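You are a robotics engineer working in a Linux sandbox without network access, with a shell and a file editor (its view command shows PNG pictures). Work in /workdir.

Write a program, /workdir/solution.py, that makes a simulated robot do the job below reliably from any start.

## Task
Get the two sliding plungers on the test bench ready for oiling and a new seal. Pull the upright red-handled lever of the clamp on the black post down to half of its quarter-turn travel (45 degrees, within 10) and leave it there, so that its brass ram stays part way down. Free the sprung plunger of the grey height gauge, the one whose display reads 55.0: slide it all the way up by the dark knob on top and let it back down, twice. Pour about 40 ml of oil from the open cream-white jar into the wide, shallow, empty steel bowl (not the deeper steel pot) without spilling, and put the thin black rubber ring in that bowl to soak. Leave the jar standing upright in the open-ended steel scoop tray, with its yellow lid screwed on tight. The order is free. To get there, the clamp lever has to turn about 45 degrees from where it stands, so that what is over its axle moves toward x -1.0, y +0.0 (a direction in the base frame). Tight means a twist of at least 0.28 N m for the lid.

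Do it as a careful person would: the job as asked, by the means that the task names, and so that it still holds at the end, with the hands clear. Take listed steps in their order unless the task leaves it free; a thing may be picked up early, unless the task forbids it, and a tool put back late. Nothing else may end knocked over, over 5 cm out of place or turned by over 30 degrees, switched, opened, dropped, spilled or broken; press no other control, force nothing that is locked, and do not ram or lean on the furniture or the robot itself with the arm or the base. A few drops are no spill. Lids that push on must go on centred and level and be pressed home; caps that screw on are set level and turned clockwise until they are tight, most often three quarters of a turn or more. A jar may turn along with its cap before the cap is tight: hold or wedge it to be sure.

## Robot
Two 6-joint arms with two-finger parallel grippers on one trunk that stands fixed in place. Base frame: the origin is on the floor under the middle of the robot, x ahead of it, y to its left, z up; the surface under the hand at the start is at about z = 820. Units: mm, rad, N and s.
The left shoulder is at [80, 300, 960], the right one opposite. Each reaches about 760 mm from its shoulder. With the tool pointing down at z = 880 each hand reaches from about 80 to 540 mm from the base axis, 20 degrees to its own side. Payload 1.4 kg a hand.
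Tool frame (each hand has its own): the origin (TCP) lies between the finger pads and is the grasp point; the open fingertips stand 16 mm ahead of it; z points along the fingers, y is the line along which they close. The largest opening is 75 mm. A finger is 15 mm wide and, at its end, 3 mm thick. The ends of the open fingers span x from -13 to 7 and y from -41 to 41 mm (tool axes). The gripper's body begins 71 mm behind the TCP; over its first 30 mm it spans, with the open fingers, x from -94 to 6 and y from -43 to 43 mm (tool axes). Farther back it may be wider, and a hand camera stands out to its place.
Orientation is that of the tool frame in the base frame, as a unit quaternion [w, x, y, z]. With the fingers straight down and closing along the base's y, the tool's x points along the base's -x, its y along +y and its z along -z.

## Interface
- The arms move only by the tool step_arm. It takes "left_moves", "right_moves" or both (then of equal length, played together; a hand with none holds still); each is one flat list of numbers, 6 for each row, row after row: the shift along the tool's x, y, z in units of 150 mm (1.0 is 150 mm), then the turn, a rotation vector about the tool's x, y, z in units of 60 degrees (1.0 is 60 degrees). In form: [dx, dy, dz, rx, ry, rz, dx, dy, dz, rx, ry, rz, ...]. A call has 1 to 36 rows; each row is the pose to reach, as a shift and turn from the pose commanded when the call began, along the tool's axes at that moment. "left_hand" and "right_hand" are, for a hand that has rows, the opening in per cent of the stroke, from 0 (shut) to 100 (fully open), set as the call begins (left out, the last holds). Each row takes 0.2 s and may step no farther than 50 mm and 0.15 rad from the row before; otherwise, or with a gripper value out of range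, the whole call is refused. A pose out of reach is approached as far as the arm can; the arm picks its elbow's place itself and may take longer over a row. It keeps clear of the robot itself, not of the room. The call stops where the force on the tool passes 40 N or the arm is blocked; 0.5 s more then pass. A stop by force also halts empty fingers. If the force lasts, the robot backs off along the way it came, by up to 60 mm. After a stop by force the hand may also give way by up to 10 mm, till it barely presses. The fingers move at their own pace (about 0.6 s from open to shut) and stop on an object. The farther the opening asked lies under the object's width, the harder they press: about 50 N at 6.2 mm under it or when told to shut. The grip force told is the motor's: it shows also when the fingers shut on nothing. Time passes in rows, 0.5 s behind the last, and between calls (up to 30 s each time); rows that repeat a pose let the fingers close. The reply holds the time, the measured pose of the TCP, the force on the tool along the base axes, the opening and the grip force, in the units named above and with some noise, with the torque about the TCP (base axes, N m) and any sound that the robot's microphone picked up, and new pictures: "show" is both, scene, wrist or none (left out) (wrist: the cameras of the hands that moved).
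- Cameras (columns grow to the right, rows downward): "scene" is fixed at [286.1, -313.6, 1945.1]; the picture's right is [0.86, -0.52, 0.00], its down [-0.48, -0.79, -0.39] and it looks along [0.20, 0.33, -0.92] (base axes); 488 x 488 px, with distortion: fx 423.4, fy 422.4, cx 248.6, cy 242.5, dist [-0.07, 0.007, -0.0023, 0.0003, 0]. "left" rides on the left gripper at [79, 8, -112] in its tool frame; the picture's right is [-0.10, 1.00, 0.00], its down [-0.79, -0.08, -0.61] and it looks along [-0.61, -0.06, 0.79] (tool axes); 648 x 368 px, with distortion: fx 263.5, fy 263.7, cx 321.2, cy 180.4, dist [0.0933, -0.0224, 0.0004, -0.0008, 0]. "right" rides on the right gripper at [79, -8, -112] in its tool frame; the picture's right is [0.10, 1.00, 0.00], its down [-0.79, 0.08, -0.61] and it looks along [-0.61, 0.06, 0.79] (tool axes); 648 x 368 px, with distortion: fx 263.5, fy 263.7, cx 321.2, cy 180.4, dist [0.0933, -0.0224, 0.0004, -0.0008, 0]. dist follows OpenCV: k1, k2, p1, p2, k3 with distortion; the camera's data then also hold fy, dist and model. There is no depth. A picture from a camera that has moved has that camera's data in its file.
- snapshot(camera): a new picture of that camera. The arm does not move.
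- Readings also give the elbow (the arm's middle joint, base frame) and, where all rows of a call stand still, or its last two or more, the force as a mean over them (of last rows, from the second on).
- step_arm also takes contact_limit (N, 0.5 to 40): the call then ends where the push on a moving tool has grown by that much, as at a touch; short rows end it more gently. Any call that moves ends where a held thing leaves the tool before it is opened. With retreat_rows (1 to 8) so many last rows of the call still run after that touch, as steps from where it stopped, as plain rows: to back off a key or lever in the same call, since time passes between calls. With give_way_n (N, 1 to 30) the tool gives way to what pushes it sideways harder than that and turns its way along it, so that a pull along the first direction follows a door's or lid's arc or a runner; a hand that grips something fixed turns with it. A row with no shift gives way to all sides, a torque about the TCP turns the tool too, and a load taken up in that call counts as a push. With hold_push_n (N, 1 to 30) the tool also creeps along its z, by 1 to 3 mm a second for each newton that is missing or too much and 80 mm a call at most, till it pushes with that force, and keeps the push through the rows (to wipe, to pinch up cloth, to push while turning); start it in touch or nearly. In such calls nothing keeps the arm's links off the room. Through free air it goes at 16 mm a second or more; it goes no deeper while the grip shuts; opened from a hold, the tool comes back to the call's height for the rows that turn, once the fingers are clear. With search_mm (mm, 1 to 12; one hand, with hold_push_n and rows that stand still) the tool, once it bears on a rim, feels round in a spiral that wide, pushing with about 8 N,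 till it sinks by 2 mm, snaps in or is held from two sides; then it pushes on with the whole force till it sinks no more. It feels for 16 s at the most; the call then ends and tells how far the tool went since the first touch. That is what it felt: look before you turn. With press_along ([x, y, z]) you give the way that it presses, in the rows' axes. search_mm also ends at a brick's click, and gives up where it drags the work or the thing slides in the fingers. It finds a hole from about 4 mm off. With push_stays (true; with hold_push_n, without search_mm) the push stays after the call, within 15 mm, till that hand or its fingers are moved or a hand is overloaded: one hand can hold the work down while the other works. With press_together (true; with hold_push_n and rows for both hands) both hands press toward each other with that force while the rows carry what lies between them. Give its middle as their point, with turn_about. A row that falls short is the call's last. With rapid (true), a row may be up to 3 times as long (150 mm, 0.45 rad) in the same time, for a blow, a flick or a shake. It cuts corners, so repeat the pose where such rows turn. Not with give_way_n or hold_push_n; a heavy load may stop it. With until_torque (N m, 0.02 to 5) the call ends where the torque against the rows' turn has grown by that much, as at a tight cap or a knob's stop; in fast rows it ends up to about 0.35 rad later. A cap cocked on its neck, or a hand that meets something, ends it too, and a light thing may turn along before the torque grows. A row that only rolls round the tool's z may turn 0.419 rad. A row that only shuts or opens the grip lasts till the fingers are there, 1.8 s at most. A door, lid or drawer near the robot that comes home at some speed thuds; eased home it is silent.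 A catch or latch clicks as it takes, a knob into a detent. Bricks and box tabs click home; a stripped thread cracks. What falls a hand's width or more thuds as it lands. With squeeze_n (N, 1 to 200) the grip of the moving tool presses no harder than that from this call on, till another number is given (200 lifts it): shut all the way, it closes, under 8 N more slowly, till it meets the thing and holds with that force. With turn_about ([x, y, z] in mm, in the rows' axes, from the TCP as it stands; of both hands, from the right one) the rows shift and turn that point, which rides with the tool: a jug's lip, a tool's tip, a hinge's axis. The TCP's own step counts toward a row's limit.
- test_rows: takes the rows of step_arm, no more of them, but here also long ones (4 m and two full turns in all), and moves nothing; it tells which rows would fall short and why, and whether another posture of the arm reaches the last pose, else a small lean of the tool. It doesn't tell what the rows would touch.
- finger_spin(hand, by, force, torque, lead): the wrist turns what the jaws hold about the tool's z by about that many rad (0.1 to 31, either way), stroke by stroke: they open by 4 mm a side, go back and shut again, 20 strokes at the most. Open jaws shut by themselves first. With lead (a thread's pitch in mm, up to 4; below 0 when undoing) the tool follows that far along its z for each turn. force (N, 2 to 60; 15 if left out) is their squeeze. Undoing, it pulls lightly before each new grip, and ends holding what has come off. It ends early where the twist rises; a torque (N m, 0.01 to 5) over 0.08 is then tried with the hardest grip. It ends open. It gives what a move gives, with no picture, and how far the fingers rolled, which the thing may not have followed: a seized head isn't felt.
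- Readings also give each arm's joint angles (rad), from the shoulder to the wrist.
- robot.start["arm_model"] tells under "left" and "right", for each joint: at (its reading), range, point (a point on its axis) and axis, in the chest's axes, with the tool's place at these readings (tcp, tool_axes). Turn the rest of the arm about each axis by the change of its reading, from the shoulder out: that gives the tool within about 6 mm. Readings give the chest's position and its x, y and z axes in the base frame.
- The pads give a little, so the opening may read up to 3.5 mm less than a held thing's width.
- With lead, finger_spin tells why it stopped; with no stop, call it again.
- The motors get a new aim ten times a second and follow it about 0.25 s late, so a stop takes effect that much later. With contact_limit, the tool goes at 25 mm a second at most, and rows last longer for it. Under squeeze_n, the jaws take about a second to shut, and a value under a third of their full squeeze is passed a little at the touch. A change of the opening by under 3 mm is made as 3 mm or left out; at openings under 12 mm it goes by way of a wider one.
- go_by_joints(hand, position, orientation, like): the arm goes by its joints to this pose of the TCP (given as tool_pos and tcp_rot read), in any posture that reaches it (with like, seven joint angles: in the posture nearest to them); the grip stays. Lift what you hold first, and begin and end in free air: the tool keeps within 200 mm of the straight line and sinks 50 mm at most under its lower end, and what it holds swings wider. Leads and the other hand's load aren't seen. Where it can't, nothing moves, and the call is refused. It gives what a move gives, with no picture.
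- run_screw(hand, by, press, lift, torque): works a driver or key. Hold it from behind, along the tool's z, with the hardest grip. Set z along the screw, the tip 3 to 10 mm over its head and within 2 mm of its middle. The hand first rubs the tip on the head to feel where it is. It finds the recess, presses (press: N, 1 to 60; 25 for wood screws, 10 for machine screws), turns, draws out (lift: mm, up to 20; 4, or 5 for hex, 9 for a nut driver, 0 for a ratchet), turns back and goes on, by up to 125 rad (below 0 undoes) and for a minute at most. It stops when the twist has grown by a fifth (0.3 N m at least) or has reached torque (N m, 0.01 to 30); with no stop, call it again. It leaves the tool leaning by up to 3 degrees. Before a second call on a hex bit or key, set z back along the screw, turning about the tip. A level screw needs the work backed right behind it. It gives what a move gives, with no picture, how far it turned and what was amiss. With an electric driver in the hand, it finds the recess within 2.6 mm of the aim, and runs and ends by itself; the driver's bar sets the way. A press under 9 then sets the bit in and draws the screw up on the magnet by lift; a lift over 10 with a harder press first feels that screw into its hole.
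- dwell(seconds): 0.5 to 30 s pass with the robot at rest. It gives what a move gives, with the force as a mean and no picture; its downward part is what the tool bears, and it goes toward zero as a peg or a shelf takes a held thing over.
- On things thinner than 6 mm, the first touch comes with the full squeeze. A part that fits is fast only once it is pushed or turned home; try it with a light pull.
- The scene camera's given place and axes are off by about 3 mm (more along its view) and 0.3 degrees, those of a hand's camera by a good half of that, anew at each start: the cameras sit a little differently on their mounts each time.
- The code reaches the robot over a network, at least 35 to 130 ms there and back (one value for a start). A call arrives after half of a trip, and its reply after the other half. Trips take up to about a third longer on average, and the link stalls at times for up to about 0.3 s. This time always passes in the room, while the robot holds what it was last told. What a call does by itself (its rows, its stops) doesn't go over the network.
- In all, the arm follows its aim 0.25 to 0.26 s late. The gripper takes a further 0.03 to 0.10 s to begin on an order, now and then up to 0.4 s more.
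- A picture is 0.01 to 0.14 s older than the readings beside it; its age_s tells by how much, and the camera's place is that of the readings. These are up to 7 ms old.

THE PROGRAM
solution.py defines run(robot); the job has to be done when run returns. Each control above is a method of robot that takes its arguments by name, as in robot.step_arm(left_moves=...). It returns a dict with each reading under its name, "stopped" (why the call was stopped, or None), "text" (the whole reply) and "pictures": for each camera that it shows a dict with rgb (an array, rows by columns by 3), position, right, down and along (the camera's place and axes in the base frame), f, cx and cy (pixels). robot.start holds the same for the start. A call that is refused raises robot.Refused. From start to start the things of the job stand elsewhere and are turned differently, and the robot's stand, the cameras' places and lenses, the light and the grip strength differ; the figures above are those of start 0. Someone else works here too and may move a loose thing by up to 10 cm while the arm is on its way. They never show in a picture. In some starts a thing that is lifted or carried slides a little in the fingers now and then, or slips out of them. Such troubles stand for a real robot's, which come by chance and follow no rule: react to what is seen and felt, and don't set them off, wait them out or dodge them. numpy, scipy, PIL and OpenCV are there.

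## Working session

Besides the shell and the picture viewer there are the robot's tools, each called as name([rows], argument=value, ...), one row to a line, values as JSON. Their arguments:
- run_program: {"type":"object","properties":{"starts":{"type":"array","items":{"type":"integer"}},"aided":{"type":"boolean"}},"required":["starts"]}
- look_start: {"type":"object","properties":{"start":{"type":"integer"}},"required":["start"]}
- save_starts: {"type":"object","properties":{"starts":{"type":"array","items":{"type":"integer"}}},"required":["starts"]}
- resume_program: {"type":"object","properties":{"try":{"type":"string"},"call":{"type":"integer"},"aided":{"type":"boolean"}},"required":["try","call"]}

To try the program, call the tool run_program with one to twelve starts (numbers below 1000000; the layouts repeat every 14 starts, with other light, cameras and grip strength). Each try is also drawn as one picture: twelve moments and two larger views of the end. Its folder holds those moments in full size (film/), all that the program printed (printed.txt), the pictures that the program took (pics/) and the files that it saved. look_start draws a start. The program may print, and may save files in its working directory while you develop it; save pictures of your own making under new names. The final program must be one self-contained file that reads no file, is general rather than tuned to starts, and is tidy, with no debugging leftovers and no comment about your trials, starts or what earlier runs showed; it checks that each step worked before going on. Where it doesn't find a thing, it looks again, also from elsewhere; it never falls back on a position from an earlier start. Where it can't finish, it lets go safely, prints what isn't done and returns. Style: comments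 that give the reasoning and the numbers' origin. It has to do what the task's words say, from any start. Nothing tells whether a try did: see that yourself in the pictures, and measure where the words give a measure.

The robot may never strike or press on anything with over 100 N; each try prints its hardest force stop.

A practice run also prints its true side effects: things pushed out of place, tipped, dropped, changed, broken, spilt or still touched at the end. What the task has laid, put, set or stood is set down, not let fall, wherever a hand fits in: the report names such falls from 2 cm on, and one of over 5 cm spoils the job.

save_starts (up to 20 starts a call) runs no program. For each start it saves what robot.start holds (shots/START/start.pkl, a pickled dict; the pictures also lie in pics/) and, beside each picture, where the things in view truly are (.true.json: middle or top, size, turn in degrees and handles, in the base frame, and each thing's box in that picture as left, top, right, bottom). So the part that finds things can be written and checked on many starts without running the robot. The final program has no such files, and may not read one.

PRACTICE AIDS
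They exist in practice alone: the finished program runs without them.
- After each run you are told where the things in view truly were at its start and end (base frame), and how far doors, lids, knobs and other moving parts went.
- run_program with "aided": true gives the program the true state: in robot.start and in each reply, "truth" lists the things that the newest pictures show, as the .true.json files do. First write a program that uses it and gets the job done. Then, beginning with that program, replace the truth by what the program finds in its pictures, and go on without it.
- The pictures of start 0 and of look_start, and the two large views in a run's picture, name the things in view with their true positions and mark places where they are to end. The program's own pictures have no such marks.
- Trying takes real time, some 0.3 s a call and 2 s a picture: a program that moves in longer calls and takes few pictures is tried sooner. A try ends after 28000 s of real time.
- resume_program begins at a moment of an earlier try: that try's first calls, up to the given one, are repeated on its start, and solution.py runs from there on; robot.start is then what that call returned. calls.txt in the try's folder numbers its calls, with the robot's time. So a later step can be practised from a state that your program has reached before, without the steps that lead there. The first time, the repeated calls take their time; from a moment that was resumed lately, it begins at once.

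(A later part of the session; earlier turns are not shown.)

run_program(starts=[43,45,51,52], aided=true)

```text
start 43: the program ran to its end; ended at 414 s after 279 calls; force stops 0; side effects: none; picture: runs/026_start43/film.png
truly, at the start (base frame, mm): clamp lever middle [688.0, -208.0, 1068.0], turned to 0.0 degrees (shut 0.0, open 90.0); gauge lifting knob middle [670.0, 110.0, 1030.0], slid to -0.0 (shut 0.0, open 40.0); rubber o-ring middle [321.0, -14.0, 822.0], turned -121.0 degrees; weigh bowl top [421.0, -158.0, 824.0], turned -96.0 degrees; assembly oil jar middle [431.0, -16.0, 864.0], turned -23.0 degrees; weighing bowl middle [421.0, -158.0, 848.0], turned -96.0 degrees; steel scoop tray middle [433.0, 334.0, 855.0], turned 106.0 degrees; lid middle [390.0, 80.0, 827.0], turned -180.0 degrees; dust cap middle [628.0, 386.0, 889.0], turned -180.0 degrees; capped sample valve middle [628.0, 386.0, 862.0], turned -180.0 degrees; water pot middle [650.0, -330.0, 865.0], turned 180.0 degrees; tally button middle [650.0, 242.0, 880.0], slid to -0.0 (shut 0.0, open 4.0); dust cap middle [628.0, 434.0, 889.0], turned -180.0 degrees; capped sample valve middle [628.0, 434.0, 862.0], turned -180.0 degrees; tally zero button middle [650.0, 215.0, 880.0], slid to -0.0 (shut 0.0, open 4.0); sponge middle [630.0, -445.0, 836.0]
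truly, at the end (base frame, mm): clamp lever middle [644.0, -208.0, 1050.0], turned to 43.2 degrees (shut 0.0, open 90.0); gauge lifting knob middle [670.0, 110.0, 1030.0], slid to -0.0 (shut 0.0, open 40.0); weigh bowl top [421.0, -158.0, 824.0], turned -95.0 degrees; assembly oil jar middle [433.0, 360.0, 866.0], turned -144.0 degrees; weighing bowl middle [421.0, -158.0, 848.0], turned -95.0 degrees; lid middle [433.0, 360.0, 906.0], turned 179.0 degrees; steel scoop tray middle [433.0, 334.0, 855.0], turned 106.0 degrees; dust cap middle [628.0, 434.0, 889.0], turned -180.0 degrees; dust cap middle [628.0, 386.0, 889.0], turned -180.0 degrees; dust cap middle [628.0, 482.0, 889.0], turned -180.0 degrees; capped sample valve middle [628.0, 434.0, 862.0], turned -180.0 degrees; capped sample valve middle [628.0, 386.0, 862.0], turned -180.0 degrees; capped sample valve middle [628.0, 482.0, 862.0], turned -180.0 degrees; sponge middle [630.0, -445.0, 836.0]; water pot middle [650.0, -330.0, 865.0], turned 180.0 degrees
truly, parts that move: clamp lever turns from 0 (shut) to 90 (open) degrees: 0 at the start, 0 to 43.2 on the way, 43.2 at the end; gauge lifting knob slides from 0 (shut) to 40 (open) mm: -0 at the start, -0 to 40 on the way, -0 at the end; tally button slides from 0 (shut) to 4 (open) mm: -0 at the start, -0 to -0 on the way, -0 at the end; tally zero button slides from 0 (shut) to 4 (open) mm: -0 at the start, -0 to -0 on the way, -0 at the end; clamp ram slides from 0 (shut) to 33 (open) mm: 0 at the start, 0 to 15.8 on the way, 15.8 at the end; sprung seal head slides from 0 (shut) to 5 (open) mm: -0 at the start, -0 to -0 on the way, -0 at the end; tester power switch turns from 0 (shut) to 60 (open) degrees: 0 at the start, 0 to 0 on the way,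 0 at the end; test button slides from 0 (shut) to 4 (open) mm: -0 at the start, -0 to -0 on the way, -0 at the end
poured 41 ml of 118
the lever stands at 44 degrees
all done

start 45: the program ran to its end; ended at 437 s after 288 calls; force stops 0; side effects: none; picture: runs/026_start45/film.png
truly, at the start (base frame, mm): clamp lever middle [688.0, -208.0, 1068.0], turned to 0.0 degrees (shut 0.0, open 90.0); gauge lifting knob middle [670.0, 110.0, 1030.0], slid to -0.0 (shut 0.0, open 40.0); rubber o-ring middle [436.0, -69.0, 822.0], turned -89.0 degrees; weigh bowl top [493.0, -239.0, 824.0], turned -8.0 degrees; assembly oil jar middle [513.0, 56.0, 864.0], turned 69.0 degrees; weighing bowl middle [493.0, -239.0, 848.0], turned -8.0 degrees; steel scoop tray top [438.0, 261.0, 822.0], turned 26.0 degrees; steel scoop tray middle [414.0, 255.0, 855.0], turned 26.0 degrees; lid middle [390.0, 80.0, 827.0], turned -180.0 degrees; dust cap middle [628.0, 386.0, 889.0], turned -180.0 degrees; capped sample valve middle [628.0, 386.0, 862.0], turned -180.0 degrees; water pot middle [650.0, -330.0, 865.0], turned 180.0 degrees; tally button middle [650.0, 242.0, 880.0], slid to -0.0 (shut 0.0, open 4.0); tally zero button middle [650.0, 215.0, 880.0], slid to -0.0 (shut 0.0, open 4.0); dust cap middle [628.0, 434.0, 889.0], turned -180.0 degrees; capped sample valve middle [628.0, 434.0, 862.0], turned -180.0 degrees
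truly, at the end (base frame, mm): clamp lever middle [640.0, -208.0, 1047.0], turned to 47.6 degrees (shut 0.0, open 90.0); gauge lifting knob middle [670.0, 110.0, 1030.0], slid to -0.0 (shut 0.0, open 40.0); weigh bowl top [492.0, -237.0, 824.0], turned -8.0 degrees; assembly oil jar middle [438.0, 265.0, 866.0], turned -87.0 degrees; weighing bowl middle [492.0, -237.0, 848.0], turned -8.0 degrees; lid middle [438.0, 265.0, 906.0], turned 164.0 degrees; steel scoop tray middle [414.0, 255.0, 855.0], turned 26.0 degrees; dust cap middle [628.0, 386.0, 889.0], turned -180.0 degrees; dust cap middle [628.0, 434.0, 889.0], turned -180.0 degrees; dust cap middle [628.0, 482.0, 889.0], turned -180.0 degrees; capped sample valve middle [628.0, 386.0, 862.0], turned -180.0 degrees; capped sample valve middle [628.0, 434.0, 862.0], turned -180.0 degrees; sponge middle [630.0, -445.0, 836.0]; capped sample valve middle [628.0, 482.0, 862.0], turned -180.0 degrees; water pot middle [650.0, -330.0, 865.0], turned 180.0 degrees
truly, parts that move: clamp lever turns from 0 (shut) to 90 (open) degrees: 0 at the start, 0 to 47.6 on the way, 47.6 at the end; gauge lifting knob slides from 0 (shut) to 40 (open) mm: -0 at the start, -0 to 40 on the way, -0 at the end; tally button slides from 0 (shut) to 4 (open) mm: -0 at the start, -0 to -0 on the way, -0 at the end; tally zero button slides from 0 (shut) to 4 (open) mm: -0 at the start, -0 to -0 on the way, -0 at the end; clamp ram slides from 0 (shut) to 33 (open) mm: 0 at the start, 0 to 17.5 on the way, 17.5 at the end; sprung seal head slides from 0 (shut) to 5 (open) mm: -0 at the start, -0 to -0 on the way, -0 at the end; test button slides from 0 (shut) to 4 (open) mm: -0 at the start, -0 to -0 on the way, -0 at the end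; tester power switch turns from 0 (shut) to 60 (open) degrees: 0 at the start, 0 to 0 on the way, 0 at the end
poured 40 ml of 109
the lever stands at 48 degrees
all done

start 51: the program ran to its end; ended at 644 s after 436 calls; force stops 0; side effects: none; picture: runs/026_start51/film.png
truly, at the start (base frame, mm): clamp lever middle [688.0, -258.0, 1068.0], turned to 0.0 degrees (shut 0.0, open 90.0); gauge lifting knob middle [670.0, 60.0, 1030.0], slid to -0.0 (shut 0.0, open 40.0); rubber o-ring middle [300.0, -41.0, 822.0], turned -124.0 degrees; weigh bowl top [419.0, -183.0, 824.0], turned 42.0 degrees; assembly oil jar middle [495.0, 9.0, 864.0], turned 90.0 degrees; weighing bowl middle [419.0, -183.0, 848.0], turned 42.0 degrees; steel scoop tray top [426.0, 193.0, 822.0], turned 95.0 degrees; steel scoop tray middle [423.0, 168.0, 855.0], turned 95.0 degrees; dust cap middle [628.0, 336.0, 889.0], turned -180.0 degrees; capped sample valve middle [628.0, 336.0, 862.0], turned -180.0 degrees; dust cap middle [628.0, 384.0, 889.0], turned -180.0 degrees; capped sample valve middle [628.0, 384.0, 862.0], turned -180.0 degrees; dust cap middle [628.0, 432.0, 889.0], turned -180.0 degrees; capped sample valve middle [628.0, 432.0, 862.0], turned -180.0 degrees; water pot middle [650.0, -380.0, 865.0], turned 180.0 degrees; tally button middle [650.0, 192.0, 880.0], slid to -0.0 (shut 0.0, open 4.0)
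truly, at the end (base frame, mm): clamp lever middle [644.0, -258.0, 1050.0], turned to 43.1 degrees (shut 0.0, open 90.0); gauge lifting knob middle [670.0, 60.0, 1030.0], slid to -0.0 (shut 0.0, open 40.0); weigh bowl top [419.0, -183.0, 824.0], turned 42.0 degrees; assembly oil jar middle [423.0, 190.0, 866.0], turned -113.0 degrees; weighing bowl middle [419.0, -183.0, 848.0], turned 42.0 degrees; lid middle [423.0, 190.0, 906.0], turned 172.0 degrees; steel scoop tray middle [423.0, 168.0, 855.0], turned 95.0 degrees; dust cap middle [628.0, 432.0, 889.0], turned -180.0 degrees; dust cap middle [628.0, 384.0, 889.0], turned -180.0 degrees; dust cap middle [628.0, 336.0, 889.0], turned -180.0 degrees; capped sample valve middle [628.0, 432.0, 862.0], turned -180.0 degrees; capped sample valve middle [628.0, 384.0, 862.0], turned -180.0 degrees; capped sample valve middle [628.0, 336.0, 862.0], turned -180.0 degrees; sponge middle [630.0, -495.0, 836.0]; water pot middle [650.0, -380.0, 865.0], turned 180.0 degrees; pass tray middle [625.0, 550.0, 840.0], turned -180.0 degrees
truly, parts that move: clamp lever turns from 0 (shut) to 90 (open) degrees: 0 at the start, 0 to 43.1 on the way, 43.1 at the end; gauge lifting knob slides from 0 (shut) to 40 (open) mm: -0 at the start, -0 to 40 on the way, -0 at the end; tally button slides from 0 (shut) to 4 (open) mm: -0 at the start, -0 to -0 on the way, -0 at the end; tally zero button slides from 0 (shut) to 4 (open) mm: -0 at the start, -0 to -0 on the way, -0 at the end; clamp ram slides from 0 (shut) to 33 (open) mm: 0 at the start, 0 to 15.8 on the way, 15.8 at the end; sprung seal head slides from 0 (shut) to 5 (open) mm: -0 at the start, -0 to -0 on the way, -0 at the end; tester power switch turns from 0 (shut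) to 60 (open) degrees: 0 at the start, 0 to 0 on the way, 0 at the end; test button slides from 0 (shut) to 4 (open) mm: -0 at the start, -0 to -0 on the way, -0 at the end
trouble: the fingers shut to 0.0 mm, not on the ring
trouble: the right arm has not got to where it was sent
trouble: the right arm has not got to where it was sent
trouble: the jar is not where it was
poured 38 ml of 100
the lever stands at 42 degrees
all done

start 52: the program ran to its end; ended at 434 s after 286 calls; force stops 0; side effects: none; picture: runs/026_start52/film.png
truly, at the start (base frame, mm): clamp lever middle [638.0, -258.0, 1068.0], turned to 0.0 degrees (shut 0.0, open 90.0); gauge lifting knob middle [620.0, 60.0, 1030.0], slid to -0.0 (shut 0.0, open 40.0); rubber o-ring middle [350.0, -151.0, 822.0], turned 2.0 degrees; weigh bowl top [453.0, -181.0, 824.0], turned 95.0 degrees; assembly oil jar middle [448.0, 10.0, 864.0], turned 35.0 degrees; weighing bowl middle [453.0, -181.0, 848.0], turned 95.0 degrees; steel scoop tray top [416.0, 228.0, 822.0], turned -144.0 degrees; steel scoop tray middle [438.0, 238.0, 855.0], turned -144.0 degrees; capped sample valve middle [578.0, 336.0, 862.0], turned -180.0 degrees; water pot middle [600.0, -380.0, 865.0], turned 180.0 degrees; dust cap middle [578.0, 432.0, 889.0], turned -180.0 degrees; sample valve middle [622.0, 288.0, 862.0], turned -180.0 degrees; tally button middle [600.0, 192.0, 880.0], slid to -0.0 (shut 0.0, open 4.0); sample valve middle [622.0, 336.0, 862.0], turned -180.0 degrees; tally zero button middle [600.0, 165.0, 880.0], slid to -0.0 (shut 0.0, open 4.0); clamp ram middle [610.0, -230.0, 982.0], slid to 0.0 (shut 0.0, open 33.0)
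truly, at the end (base frame, mm): clamp lever middle [590.0, -258.0, 1047.0], turned to 47.3 degrees (shut 0.0, open 90.0); gauge lifting knob middle [620.0, 60.0, 1030.0], slid to -0.0 (shut 0.0, open 40.0); weigh bowl top [453.0, -181.0, 824.0], turned 95.0 degrees; assembly oil jar middle [419.0, 231.0, 866.0], turned -133.0 degrees; weighing bowl middle [453.0, -181.0, 848.0], turned 95.0 degrees; lid middle [419.0, 231.0, 906.0], turned 168.0 degrees; steel scoop tray middle [438.0, 238.0, 855.0], turned -144.0 degrees; dust cap middle [578.0, 432.0, 889.0], turned -180.0 degrees; dust cap middle [578.0, 384.0, 889.0], turned -180.0 degrees; dust cap middle [578.0, 336.0, 889.0], turned -180.0 degrees; capped sample valve middle [578.0, 432.0, 862.0], turned -180.0 degrees; capped sample valve middle [578.0, 384.0, 862.0], turned -180.0 degrees; capped sample valve middle [578.0, 336.0, 862.0], turned -180.0 degrees; sponge middle [580.0, -495.0, 836.0]; water pot middle [600.0, -380.0, 865.0], turned 180.0 degrees; pass tray middle [575.0, 550.0, 840.0], turned -180.0 degrees
truly, parts that move: clamp lever turns from 0 (shut) to 90 (open) degrees: 0 at the start, 0 to 47.3 on the way, 47.3 at the end; gauge lifting knob slides from 0 (shut) to 40 (open) mm: -0 at the start, -0 to 40 on the way, -0 at the end; tally button slides from 0 (shut) to 4 (open) mm: -0 at the start, -0 to -0 on the way, -0 at the end; tally zero button slides from 0 (shut) to 4 (open) mm: -0 at the start, -0 to -0 on the way, -0 at the end; clamp ram slides from 0 (shut) to 33 (open) mm: 0 at the start, 0 to 17.4 on the way, 17.4 at the end; sprung seal head slides from 0 (shut) to 5 (open) mm: -0 at the start, -0 to -0 on the way, -0 at the end; test button slides from 0 (shut) to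 4 (open) mm: -0 at the start, -0 to -0 on the way, -0 at the end; tester power switch turns from 0 (shut) to 60 (open) degrees: 0 at the start, 0 to 0 on the way, 0 at the end
poured 40 ml of 94
the lever stands at 48 degrees
all done
```

```bash
cd /workdir/runs; head -230 026_start51/out.txt | cut -c1-190
```

```text
[4 t6.8] check_places 
[4 t6.8] look_round
  found [('ring', True, array([307., -29.])), ('lid', True, array([395.,  38.])), ('jar', True, array([502.,  19.])), ('bowl', True, array([ 424., -172.])), ('tray', True, array([429., 200.]
[47 t63.5] soak_ring
[47 t63.5] take_ring
[47 t63.5] approach right ring  13.9
    49 r n1 p=[295.6 -18.9 955.7] e=[-0.9 -0.1 -0.4] F=[2. 1. 2.] o=75.0
  fit v21 ring [306.6 -27.5 820.3] d=[-0.1  1.   0.3] tilt=0.0 share=0.91 c=[300.0, -41.0, 822.0] t=0
    51 r n2 p=[295.2 -18.6 906.4] e=[-1.1 -0.7 -0.1] F=[0. 0. 1.] o=75.0
  fit v22 ring [305.9 -27.4 820.3] d=[-0.7  0.1  0.3] tilt=0.0 share=0.78 c=[300.0, -41.0, 822.0] t=0
    53 r n6 p=[294.5 -19.1 904.7] e=[-0.7 -0.5 -1.6] F=[1. 1. 1.] o=22.1
    54 r n7 p=[295.6 -15.7 852.1] e=[-0.1  2.1  1.6] F=[-0. -0.  1.] o=22.1
    55 r n5 p=[296.4 -18.8 838.4] e=[ 0.7 -1.1  7.9] F=[2. 4. 8.] o=22.1
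[55 t93.0] shut_on right ring
    56 r n6 p=[296.8 -18.3 838.5] e=[ 1.5 -0.9  8. ] F=[0. 1. 6.] o=0.0
>>> trouble: the fingers shut to 0.0 mm, not on the ring
    57 r n6 p=[306.  -27.1 839.3] e=[10.7 -9.7  8.8] F=[ 3. -1.  7.] o=34.6
    58 r n6 p=[301.4 -22.8 900.9] e=[ 6.  -5.6  0.2] F=[-0. -2. -3.] o=35.1
[60 t103.4] check_places 
  fit v23 ring [305.9 -27.4 820. ] d=[0. 0. 0.] tilt=0.0 share=0.00 c=[348.0, -26.0, 822.0] t=0
  fit v23 lid [394.9  37.4 820. ] d=[ 0.2 -0.7 -0. ] tilt=0.0 share=0.87 
  fit v23 jar [499.5  16.5 819.9] d=[-2.9 -2.3 -0.1] tilt=0.0 share=0.97 c=[495.0, 9.0, 864.0] t=0
  fit v23 bowl [ 423.1 -174.9  820. ] d=[-0.9 -2.5  0. ] tilt=0.0 share=0.90 c=[419.0, -183.0, 848.0] t=0
  fit v23 tray [429.9 198.  820. ] d=[ 0.4 -1.8 -0. ] tilt=0.0 share=0.74 
[61 t103.4] look_round
  found [('ring', True, array([353., -15.])), ('lid', True, array([394.,  38.])), ('jar', True, array([501.,  18.])), ('bowl', True, array([ 426., -174.])), ('tray', True, array([429., 201.]
[96 t148.4] soak_ring
[96 t148.4] take_ring
[96 t148.4] approach right ring  13.9
    98 r n1 p=[338.7 -10.6 956.8] e=[-0.6  0.5  0.2] F=[-7. -7. -4.] o=75.0
  fit v41 ring [354.8 -12.3 820.3] d=[2.2 2.9 0.3] tilt=0.0 share=0.80 c=[348.0, -26.0, 822.0] t=0
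    100 r n3 p=[341.4  -8.3 905.7] e=[-0.1 -0.1 -0.8] F=[ 0. -0.  1.] o=75.0
  fit v42 ring [354.6 -12.1 820.7] d=[-0.2  0.2  0.7] tilt=0.0 share=0.66 c=[348.0, -26.0, 822.0] t=0
    102 r n6 p=[341.7  -8.9 904.1] e=[ 0.3 -0.6 -1.6] F=[-1. -1.  1.] o=21.6
    103 r n7 p=[341.9  -7.  851.8] e=[0.5 0.9 0.9] F=[-0. -1.  2.] o=21.6
    104 r n5 p=[340.5  -7.5 838.3] e=[-0.9  0.5  7.4] F=[2. 4. 8.] o=21.6
[104 t164.8] shut_on right ring
    105 r n6 p=[343.1  -8.1 838.2] e=[ 2.1 -0.5  7.2] F=[3. 4. 7.] o=4.6
[105 t166.8] carry right [ 426.3 -173.8  942.5] 
    106 r n27 p=[ 427.1 -176.1  941.9] e=[ 0.5 -2.5 -0.9] F=[-10.  -2.  -2.] o=4.6
  fit v43 bowl [ 426.6 -172.   819. ] d=[ 0.2  1.8 -1. ] tilt=0.0 share=0.72 c=[419.0, -183.0, 848.0] t=0
[107 t172.8] lower right [ 412.4 -164.1  842.7] 
    108 r n9 p=[ 411.1 -163.9  855.8] e=[-1.6 -0.   0.9] F=[-3. -2.  2.] o=4.4
    109 r n7 p=[ 412.2 -163.1  841.3] e=[-0.5  0.8  5.3] F=[2. 1. 6.] o=4.4
    110 r n1 p=[ 412.8 -164.2  841.6] e=[ 0.1 -0.4  0.1] F=[-2. -0. -3.] o=4.4
    111 r n6 p=[ 412.7 -163.7  841.6] e=[0.  0.1 0.1] F=[-0. -0. -1.] o=18.5
    112 r n7 p=[ 427.9 -171.7  941.7] e=[ 1.1  0.1 -2.5] F=[-7. -2. -2.] o=18.5
    113 r n6 p=[ 427.3 -171.8  942.1] e=[-0.6 -0.1  0.5] F=[-4. -1. -1.] o=75.0
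  fit v44 bowl [ 426.9 -171.9  818.9] d=[ 0.3  0.2 -1.1] tilt=0.0 share=0.77 c=[419.0, -183.0, 848.0] t=0
  fit v44 ring [ 423.8 -174.2  820.5] d=[2.  0.1 0.5] tilt=0.0 share=0.83 c=[415.0, -186.0, 826.0] t=0
[116 t187.9] check_places 
  fit v45 lid [394.8  37.5 820. ] d=[ 0.6 -0.6  0. ] tilt=0.0 share=0.87 
  fit v45 jar [499.5  16.5 819.9] d=[-1.9 -1.1 -0.1] tilt=0.0 share=0.97 c=[495.0, 9.0, 864.0] t=0
  fit v45 bowl [ 423.8 -174.7  820. ] d=[-3.  -2.8 -0. ] tilt=0.0 share=0.87 c=[419.0, -183.0, 848.0] t=0
  fit v45 tray [429.9 198.1 820. ] d=[ 0.5 -2.5 -0. ] tilt=0.0 share=0.76 
[117 t187.9] pour_oil
[117 t187.9] move jar [322.  -5. 820.]
[117 t187.9] approach right jar 
    119 r n1 p=[472.8  -3.6 978.5] e=[4.7 2.6 9.2] F=[7. 5. 2.] o=75.0
  fit v46 jar [505.8  22.1 824.3] d=[4.5 4.4 4.3] tilt=0.0 share=0.98 c=[495.0, 9.0, 864.0] t=0
    121 r n3 p=[485.1   7.9 922.2] e=[-1.4 -0.4 -6.2] F=[6. 4. 2.] o=75.0
  fit v47 jar [504.   23.7 822.8] d=[-1.8  1.6  2.8] tilt=0.0 share=0.91 c=[495.0, 9.0, 864.0] t=0
    123 r n3 p=[491.4  13.  897.3] e=[-2.2 -3.4  0.5] F=[-4. -3.  0.] o=75.0
  fit v48 jar [502.8  23.9 822.4] d=[-1.2  0.2  2.4] tilt=0.0 share=0.93 c=[495.0, 9.0, 864.0] t=0
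    125 r n6 p=[505.1  24.5 863.9] e=[2.2 0.3 3.1] F=[-1. -0.  0.] o=75.0
>>> trouble: the right arm has not got to where it was sent
    126 r n6 p=[507.7  25.4 862.5] e=[ 2.6  1.  -1.3] F=[-2. -2. -0.] o=75.0
    127 r n6 p=[488.1  11.2 924.3] e=[ 2.3  0.6 -5.6] F=[4. 3. 0.] o=75.0
>>> trouble: the right arm has not got to where it was sent
    128 r n6 p=[488.1  11.2 924.2] e=[ 0.   0.  -0.1] F=[ 3.  2. -0.] o=75.0
    129 r n6 p=[467.3  -2.  998. ] e=[-0.5  1.2  8. ] F=[3. 2. 0.] o=75.0
[130 t209.8] check_places 
  fit v49 lid [394.8  37.4 820. ] d=[ 0.6 -0.7  0. ] tilt=0.0 share=0.88 
  fit v49 jar [503.3  24.7 820. ] d=[0.5 0.8 0. ] tilt=0.0 share=0.27 c=[495.0, 9.0, 864.0] t=0
  fit v49 bowl [ 423.8 -174.7  820. ] d=[-3.  -2.8 -0. ] tilt=0.0 share=0.88 c=[419.0, -183.0, 848.0] t=0
  fit v49 tray [430.  198.1 820. ] d=[ 0.5 -2.5 -0. ] tilt=0.0 share=0.76 
[131 t209.8] look_round
  found [('lid', True, array([395.,  38.])), ('jar', True, array([500.,  17.])), ('bowl', True, array([ 428., -173.])), ('tray', True, array([430., 200.]))] 272.0 [667.5  70.  820. ] [ 700. 
[166 t255.5] pour_oil
[166 t255.5] move jar [322.  -5. 820.]
[166 t255.5] approach right jar 
    168 r n1 p=[465.9   4.3 971.5] e=[3.9 1.9 1.1] F=[-5. -2. -2.] o=75.0
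  fit v67 jar [505.7  21.1 823.5] d=[5.3 4.4 3.5] tilt=0.0 share=0.98 c=[495.0, 9.0, 864.0] t=0
    170 r n2 p=[480.5  13.3 925.5] e=[-2.9  0.4 -2. ] F=[0. 1. 1.] o=75.0
  fit v68 jar [506.3  21.9 818.7] d=[ 0.6  0.8 -1.3] tilt=0.0 share=0.20 c=[495.0, 9.0, 864.0] t=0
  fit v68 jar [485.4  10.9 814.8] d=[ 1.   2.3 -5.2] tilt=0.0 share=0.41 c=[495.0, 9.0, 864.0] t=0
  fit v69 jar [480.1   4.6 820. ] d=[-4.4 -4.  -0. ] tilt=0.0 share=0.40 c=[495.0, 9.0, 864.0] t=0
>>> trouble: the jar is not where it was
    173 r n6 p=[483.1  14.8 920.2] e=[ 2.6  1.6 -5.3] F=[3. 3. 0.] o=75.0
    174 r n6 p=[459.7   3.4 988.3] e=[ 0.5 -1.9 -3.7] F=[-4. -4. -4.] o=75.0
[175 t273.1] check_places 
  fit v70 lid [394.9  37.4 820. ] d=[ 0.1 -0.2 -0. ] tilt=0.0 share=0.86 
  fit v70 jar [486.2  12.2 820. ] d=[0.8 1.3 0. ] tilt=0.0 share=0.37 c=[495.0, 9.0, 864.0] t=0
  fit v70 bowl [ 425.  -174.6  820. ] d=[-3.  -1.6 -0. ] tilt=0.0 share=0.70 c=[419.0, -183.0, 848.0] t=0
  fit v70 tray [430.1 197.8 820. ] d=[ 0.6 -1.9 -0. ] tilt=0.0 share=0.74 
[176 t273.1] look_round
  found [('lid', True, array([394.,  37.])), ('jar', True, array([501.,  17.])), ('bowl', True, array([ 427., -174.])), ('tray', True, array([429., 200.]))] 272.0 [667.5  70.  820. ] [ 700. 
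[211 t318.2] pour_oil
[211 t318.2] move jar [322.  -5. 820.]
[211 t318.2] approach left jar 
    213 l n1 p=[462.8  10.  967.6] e=[ 2.   1.3 -1.2] F=[ 2. -2.  1.] o=75.0
  fit v88 jar [501.1  19.6 821. ] d=[0.1 2.3 1. ] tilt=0.0 share=0.98 c=[495.0, 9.0, 864.0] t=0
    215 l n2 p=[476.   17.  922.4] e=[-1.7  2.4 -2.3] F=[-6.  3. -0.] o=75.0
  fit v89 jar [500.1  19.3 820.5] d=[-1.  -0.3  0.5] tilt=0.0 share=0.91 c=[495.0, 9.0, 864.0] t=0
    217 l n3 p=[488.2  16.7 893.7] e=[ 0.9  0.  -0.4] F=[ 6. -6.  3.] o=75.0
  fit v90 jar [500.   19.4 820.6] d=[-0.2  0.   0.6] tilt=0.0 share=0.93 c=[495.0, 9.0, 864.0] t=0
    219 l n6 p=[499.6  19.  857.6] e=[-0.2 -0.4 -0.9] F=[-12.   8.  -2.] o=75.0
[219 t331.9] shut_on left jar
    220 l n6 p=[499.7  19.1 857.2] e=[ 0.1  0.1 -0.4] F=[-2.  1.  0.] o=65.3
[220 t333.9] set_down left [322.  -5. 820.]
[220 t333.9] carry left [321.7  -5.1 856.6] 
    221 l n3 p=[485.6   1.5 873. ] e=[-1.3 -0.2 -1.6] F=[ 1. -1. -1.] o=65.3
  held v91 jar [485.2   1.  836.3] tilt=1.1 slid=0.8 [0.95 0.96 0.42 0.43 0.26 0.19] c=[482.0, -8.0, 879.0] t=1
    223 l n7 p=[433.6 -48.4 870.1] e=[ 0.4 -0.1 -4.5] F=[ 7. -7. -1.] o=65.3
  held v92 jar [432.8 -49.8 833.3] tilt=0.8 slid=1.0 [0.9  0.92 0.34 0.36 0.26 0.12] c=[430.0, -58.0, 875.0] t=1
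    225 l n5 p=[369.6 -40.7 876.8] e=[-2.2  0.3  2.2] F=[ 4. -6. -1.] o=65.3
  held v93 jar [369.2 -41.9 840.4] tilt=0.5 slid=0.6 [0.95 0.61 0.36 0.41 0.27 0.15] c=[366.0, -49.0, 881.0] t=0
    227 l n6 p=[322.4  -5.2 877.1] e=[ 0.8 -0.3  2.5] F=[ 4. -6. -0.] o=65.3
  held v94 jar [322.1  -6.2 840.4] tilt=0.1 slid=0.3 [0.93 0.6  0.38 0.42 0.3  0.19] c=[319.0, -14.0, 881.0] t=0
[228 t341.2] lower left [322.3  -4.1 856.7] 
    229 l n1 p=[322.8  -4.5 869.6] e=[ 0.6 -0.5  1.1] F=[0. 0. 1.] o=65.3
    230 l n7 p=[322.9  -3.5 858.7] e=[0.7 0.4 9.2] F=[ 3. -4.  8.] o=65.3
    231 l n1 p=[323.3  -3.6 859.9] e=[1.1 0.4 1.3] F=[ 0. -0. -2.] o=65.3
    232 l n6 p=[323.6  -3.8 859.9] e=[1.4 0.2 1.3] F=[ 0. -1. -2.] o=75.0
    233 l n8 p=[292.6  -3.2 944. ] e=[ 1.3 -1.4  1. ] F=[ 0.  1. -2.] o=75.0
  fit v95 jar [323.   -5.1 822.5] d=[-0.2 -0.5  2.5] tilt=0.0 share=0.90 c=[319.0, -13.0, 864.0] t=0
[236 t354.2] approach right jar 
    238 r n1 p=[322.2  -6.5 979.3] e=[-0.8 -1.7 -1.4] F=[4. 5. 2.] o=75.0
  fit v96 jar [325.7  -1.6 821.9] d=[2.7 3.5 1.9] tilt=0.0 share=0.90 c=[319.0, -13.0, 864.0] t=0
    240 r n2 p=[325.3  -1.  929.4] e=[-0.4  0.3 -0.7] F=[-6. -6. -2.] o=75.0
  fit v97 jar [324.4  -1.5 822.4] d=[-1.3  0.1  2.4] tilt=0.0 share=0.92 c=[319.0, -13.0, 864.0] t=0
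    242 r n3 p=[322.9  -1.  899. ] e=[-1.6  0.1  0.4] F=[-1. -1.  2.] o=75.0
  fit v98 jar [323.7  -0.3 821.8] d=[-0.7  1.2  1.8] tilt=0.0 share=0.94 c=[319.0, -13.0, 864.0] t=0
    244 r n6 p=[323.1   0.2 861.6] e=[-0.7  0.1  1.7] F=[0. 1. 1.] o=75.0
[244 t363.7] gauge_oil 
  OIL 34.875 99.8 [(35.375, 0.25), (34.875, 0.28), (34.625, 0.32)]
[244 t363.7] shut_on right jar
    245 r n6 p=[322.8   0.2 861.2] e=[-0.3  0.  -0.4] F=[-1. -1.  2.] o=66.6
[245 t365.7] tip_out 40.0
[245 t365.7] carry right [ 457.2 -162.5  932.4] 
    246 r n4 p=[347.5  -0.3 888.3] e=[ 0.9 -1.7 -3. ] F=[-8. -8. -3.] o=66.6
  held v99 jar [347.5   0.7 848.8] tilt=0.6 slid=1.4 [0.95 0.95 0.42 0.5  0.5  0.3 ] c=[341.0, -11.0, 891.0] t=1
    248 r n7 p=[428.9  -4.8 896.4] e=[ 0.9 -0.6  1.6] F=[-8. -6. -2.] o=66.6
  held v100 jar [431.7  -1.3 857.6] tilt=6.8 slid=0.9 [0.93 0.9  0.41 0.4  0.42 0.24] c=[421.0, -18.0, 900.0] t=7
    250 r n5 p=[470.2 -45.  882. ] e=[ 0.5 -2.2 -4. ] F=[11.  6.  0.] o=66.6
  held v101 jar [476.5 -40.3 844.3] tilt=12.1 slid=0.6 [0.94 0.86 0.47 0.45 0.41 0.19] c=[462.0, -57.0, 886.0] t=12
    252 r n8 p=[ 465.2 -115.5  940.9] e=[-2.6  1.9  1. ] F=[10.  4.  1.] o=66.6
  held v102 jar [ 474.5 -110.1  904.3] tilt=17.5 slid=0.8 [0.86 0.86 0.38 0.36 0.3  0.12] c=[456.0, -127.0, 946.0] t=17
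    254 r n4 p=[ 457.6 -163.2  941.5] e=[ 0.2 -0.9  0.6] F=[6. 3. 0.] o=66.6
  held v103 jar [ 470.  -157.5  904.2] tilt=19.6 slid=1.9 [0.86 0.84 0.32 0.4  0.24 0.3 ] c=[449.0, -173.0, 947.0] t=20
  held v104 jar [ 469.8 -157.7  904.5] tilt=19.8 slid=0.5 [0.87 0.86 0.28 0.34 0.25 0.26] c=[449.0, -173.0, 947.0] t=20
  fit v104 bowl [ 425.6 -172.3  819. ] d=[-1.9  1.5 -1. ] tilt=0.0 share=0.99 c=[419.0, -183.0, 848.0] t=0
    257 r n15 p=[ 464.2 -160.8  937. ] e=[-5.7 -2.8 -1.5] F=[ 5.  2. -2.] o=66.6
  held v105 jar [ 496.1 -149.5  918.9] tilt=62.0 slid=0.9 [0.92 0.57 0.43 0.27 0.3  0.32] c=[453.0, -172.0, 939.0] t=62
    259 r n23 p=[ 467.4 -157.7  948.8] e=[-1.9  0.4 -2.5] F=[-0.  1.  1.] o=66.6
    260 r n30 p=[ 469.8 -161.2  955.3] e=[ 1.1 -2.9  1.1] F=[-0.  0.  1.] o=66.6
  HOLD aimed 79.5 believed 79.8 c=[458.0, -173.0, 954.0] t=80
    262 r n20 p=[ 464.5 -157.3  931.3] e=[ 8.3  5.3 -1.6] F=[-7. -3. -3.] o=66.6
[262 t396.1] set_down right [322.  -5. 820.]
[262 t396.1] carry right [322.7  -5.5 858.4] 
    263 r n3 p=[ 469.9 -134.6  940. ] e=[ 1.  -0.3 -0. ] F=[-6. -3. -3.] o=66.6
  held v107 jar [ 482.9 -127.4  901.4] tilt=19.8 slid=3.1 [0.78 0.86 0.44 0.32 0.32 0.26] c=[462.0, -147.0, 945.0] t=21
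    265 r n8 p=[474.  -53.2 900.1] e=[-0.3  0.2 -0.3] F=[-12.  -7.  -4.] o=66.6
  held v108 jar [481.  -46.8 863.1] tilt=14.6 slid=3.5 [0.96 0.87 0.37 0.4  0.15 0.14] c=[466.0, -66.0, 905.0] t=15
    267 r n6 p=[443.7  -6.3 889.3] e=[ 1.6  1.3 -3.8] F=[-7. -6. -4.] o=66.6
  held v109 jar [447.8  -2.3 850.7] tilt=8.8 slid=1.3 [0.89 0.86 0.45 0.44 0.41 0.21] c=[436.0, -21.0, 893.0] t=9
    269 r n6 p=[367.7   0.5 891.9] e=[-0.8  0.9  1.7] F=[ 7.  6. -1.] o=66.6
  held v110 jar [368.8   2.9 852.7] tilt=3.1 slid=0.6 [0.95 0.95 0.41 0.44 0.43 0.23] c=[362.0, -12.0, 895.0] t=3
    271 r n4 p=[322.9  -5.1 877.7] e=[0.1 0.  1.2] F=[ 8.  7. -1.] o=66.6
  held v111 jar [322.2  -4.7 838.9] tilt=0.1 slid=0.7 [0.93 0.92 0.32 0.43 0.4  0.37] c=[317.0, -18.0, 881.0] t=0
[272 t405.5] lower right [322.7  -5.3 858.8] 
    273 r n1 p=[323.3  -4.4 873. ] e=[0.5 0.6 2. ] F=[3. 3. 0.] o=66.6
    274 r n7 p=[322.2  -5.2 860.6] e=[-0.6 -0.2  8.6] F=[5. 5. 6.] o=66.6
    275 r n1 p=[321.2  -5.8 861.8] e=[-1.7 -0.8  1. ] F=[-2. -3. -2.] o=66.6
    276 r n6 p=[322.7  -4.5 863.2] e=[-0.1  0.5  2.4] F=[-0. -0. -1.] o=75.0
    277 r n6 p=[321.8  -6.1 930.8] e=[-0.7 -1.3 -0.2] F=[ 1. -0. -2.] o=75.0
[277 t413.1] approach right jar 
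    280 r n1 p=[319.4  -4.4 982.6] e=[-0.9  0.9  1.4] F=[0. 0. 0.] o=75.0
  fit v112 jar [322.1  -6.2 821.8] d=[ 1.9 -0.7  1.8] tilt=0.0 share=0.87 c=[316.0, -19.0, 864.0] t=0
    282 r n3 p=[322.1  -8.2 929.2] e=[-0.  -2.2 -0.8] F=[0. 0. 2.] o=75.0
  fit v113 jar [323.3  -7.4 821. ] d=[ 1.2 -1.2  1. ] tilt=0.0 share=0.87 c=[316.0, -19.0, 864.0] t=0
    284 r n3 p=[322.   -8.2 895.4] e=[-1.3 -1.1 -1.7] F=[1. 3. 1.] o=75.0
  fit v114 jar [322.7  -7.3 821.7] d=[-0.6  0.1  1.7] tilt=0.0 share=0.94 c=[316.0, -19.0, 864.0] t=0
    286 r n6 p=[322.9  -6.6 862.5] e=[0.1 0.4 2.6] F=[-2. -3.  1.] o=75.0
[286 t420.3] gauge_oil 
  OIL 22.625 61.6 [(22.625, 0.28), (22.875, 0.38), (22.625, 0.4)]
    287 r n6 p=[323.5  -6.2 931.8] e=[ 0.8 -0.  -0.8] F=[-4. -5. -3.] o=75.0
>>> poured 38 ml of 100
  fit v115 bowl [ 426.7 -172.5  818.2] d=[ 1.1 -0.2 -1.8] tilt=0.0 share=0.90 c=[419.0, -183.0, 848.0] t=0
  fit v116 bowl [ 427.2 -172.8  818.4] d=[ 0.4 -0.3 -1.6] tilt=0.0 share=0.88 c=[419.0, -183.0, 848.0] t=0
  fit v117 bowl [ 425.7 -172.6  818.8] d=[-1.5  0.2 -1.2] tilt=0.0 share=0.75 c=[419.0, -183.0, 848.0] t=0
  fit v118 bowl [ 426.4 -172.2  819.5] d=[ 0.7  0.4 -0.5] tilt=0.0 share=0.71 c=[419.0, -183.0, 848.0] t=0
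  fit v119 bowl [ 427.4 -173.4  818.3] d=[ 1.  -1.2 -1.7] tilt=0.0 share=0.74 c=[419.0, -183.0, 848.0] t=0
[299 t434.4] check_places 
  fit v120 lid [394.9  37.4 820. ] d=[0.6 0.  0. ] tilt=0.0 share=0.88 
  fit v120 jar [321.5 -11.4 820. ] d=[-1.2 -4.1 -0. ] tilt=0.0 share=0.82 c=[316.0, -19.0, 864.0] t=0
  fit v120 bowl [ 424.8 -175.1  820. ] d=[-2.6 -1.8 -0. ] tilt=0.0 share=0.88 c=[419.0, -183.0, 848.0] t=0
  fit v120 tray [429.9 198.  820. ] d=[ 0.5 -2.1 -0. ] tilt=0.0 share=0.75 
[300 t434.4] stow_jar
[300 t434.4] start_lid
[300 t434.4] approach left lid 
    302 l n1 p=[395.3  38.9 957.1] e=[ 1.   1.4 -2.2] F=[11. -7.  3.] o=75.0
  fit v121 lid [395.6  38.1 820.7] d=[1.3 0.7 0.7] tilt=0.0 share=0.81 c=[390.0, 30.0, 827.0] t=0
    304 l n2 p=[394.3  39.1 911.4] e=[-1.3  1.   1.8] F=[-8.  7. -2.] o=75.0
  fit v122 lid [393.8  38.2 820.6] d=[-1.9  0.1  0.6] tilt=0.0 share=0.88 c=[390.0, 30.0, 827.0] t=0
    306 l n3 p=[393.3  35.6 877.9] e=[-0.4 -2.7  0.4] F=[ 3. -2.  2.] o=75.0
  fit v123 lid [394.4  37.3 820.1] d=[ 0.6 -0.9  0.1] tilt=0.0 share=0.90 c=[390.0, 30.0, 827.0] t=0
    308 l n6 p=[395.9  37.2 839.6] e=[ 1.6 -0.3  0.7] F=[-1. -1.  2.] o=75.0
[308 t443.6] shut_on left lid
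    309 l n6 p=[395.8  37.7 838.9] e=[-0.1  0.6 -0.8] F=[-3.  2.  1.] o=56.3
[309 t445.6] carry left [328.4  -1.4 954.5] 
    310 l n5 p=[401.3   8.8 885.2] e=[-1.7 -0.4  0.3] F=[-8.  6. -2.] o=56.3
  held v124 lid [400.9   7.8 865.7] tilt=0.7 slid=1.2 [0.98 0.97 0.63 0.24 0.24 0.24] c=[396.0, 0.0, 874.0] t=0
    312 l n6 p=[407.1 -58.5 922.5] e=[1.7 0.2 1.1] F=[ 7. -5.  2.] o=56.3
  held v125 lid [408.1 -61.7 902.8] tilt=6.6 slid=0.9 [0.98 0.98 0.31 0.28 0.32 0.13] c=[402.0, -69.0, 910.0] t=6
    314 l n9 p=[328.5  -0.9 953.1] e=[ 0.1  0.4 -1.2] F=[ 6. -6.  2.] o=56.3
  held v126 lid [328.6  -2.4 933.3] tilt=0.3 slid=0.2 [0.98 0.98 0.29 0.28 0.33 0.28] c=[323.0, -11.0, 940.0] t=1
  held v127 lid [328.4  -2.4 933.5] tilt=0.2 slid=0.2 [1.   0.98 0.29 0.31 0.34 0.11] c=[323.0, -11.0, 940.0] t=1
  fit v127 jar [320.8 -10.6 821.7] d=[-1.9 -3.3  1.7] tilt=0.0 share=0.94 c=[316.0, -19.0, 864.0] t=0
    317 l n3 p=[314.4  -0.5 948.7] e=[ 1.  -0.5  0.3] F=[ 5. -5.  2.] o=56.3
    318 l n3 p=[314.6   0.2 941.2] e=[1.2 0.3 0.7] F=[-1.  1.  2.] o=56.3
    319 l n12 p=[321.   -9.8 928.8] e=[-1.2  0.5  2.8] F=[-4.  5.  1.] o=56.3
    320 l n5 p=[319.8 -10.4 949.5] e=[-1.1 -0.7 -1.2] F=[-0. -0. -4.] o=56.3
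[320 t459.2] jar_hangs
  fit v128 body [328.3 -23.4 854.4] d=[ 1.  -0.9  2.6] tilt=8.9 share=0.40 c=[317.0, -21.0, 864.0] t=0
  fit v128 body [322.2 -12.6 821.7] d=[ 1.4 -2.   1.7] tilt=0.0 share=0.84 c=[317.0, -21.0, 864.0] t=0
    322 l n2 p=[326.1  -4.7 955.7] e=[-0.1 -0.5  0.5] F=[-2.  3. -3.] o=56.3
  held v129 lid [325.8  -6.2 935.7] tilt=0.8 slid=0.5 [1.   1.   0.35 0.3  0.35 0.31] c=[320.0, -16.0, 944.0] t=1
  fit v129 jar [322.6 -11.4 822.1] d=[ 1.8 -0.8  2.1] tilt=0.0 share=0.96 c=[317.0, -21.0, 864.0] t=0
    324 l n3 p=[316.2  -0.7 950.9] e=[0.7 0.3 1.7] F=[ 6. -5.  2.] o=56.3
```

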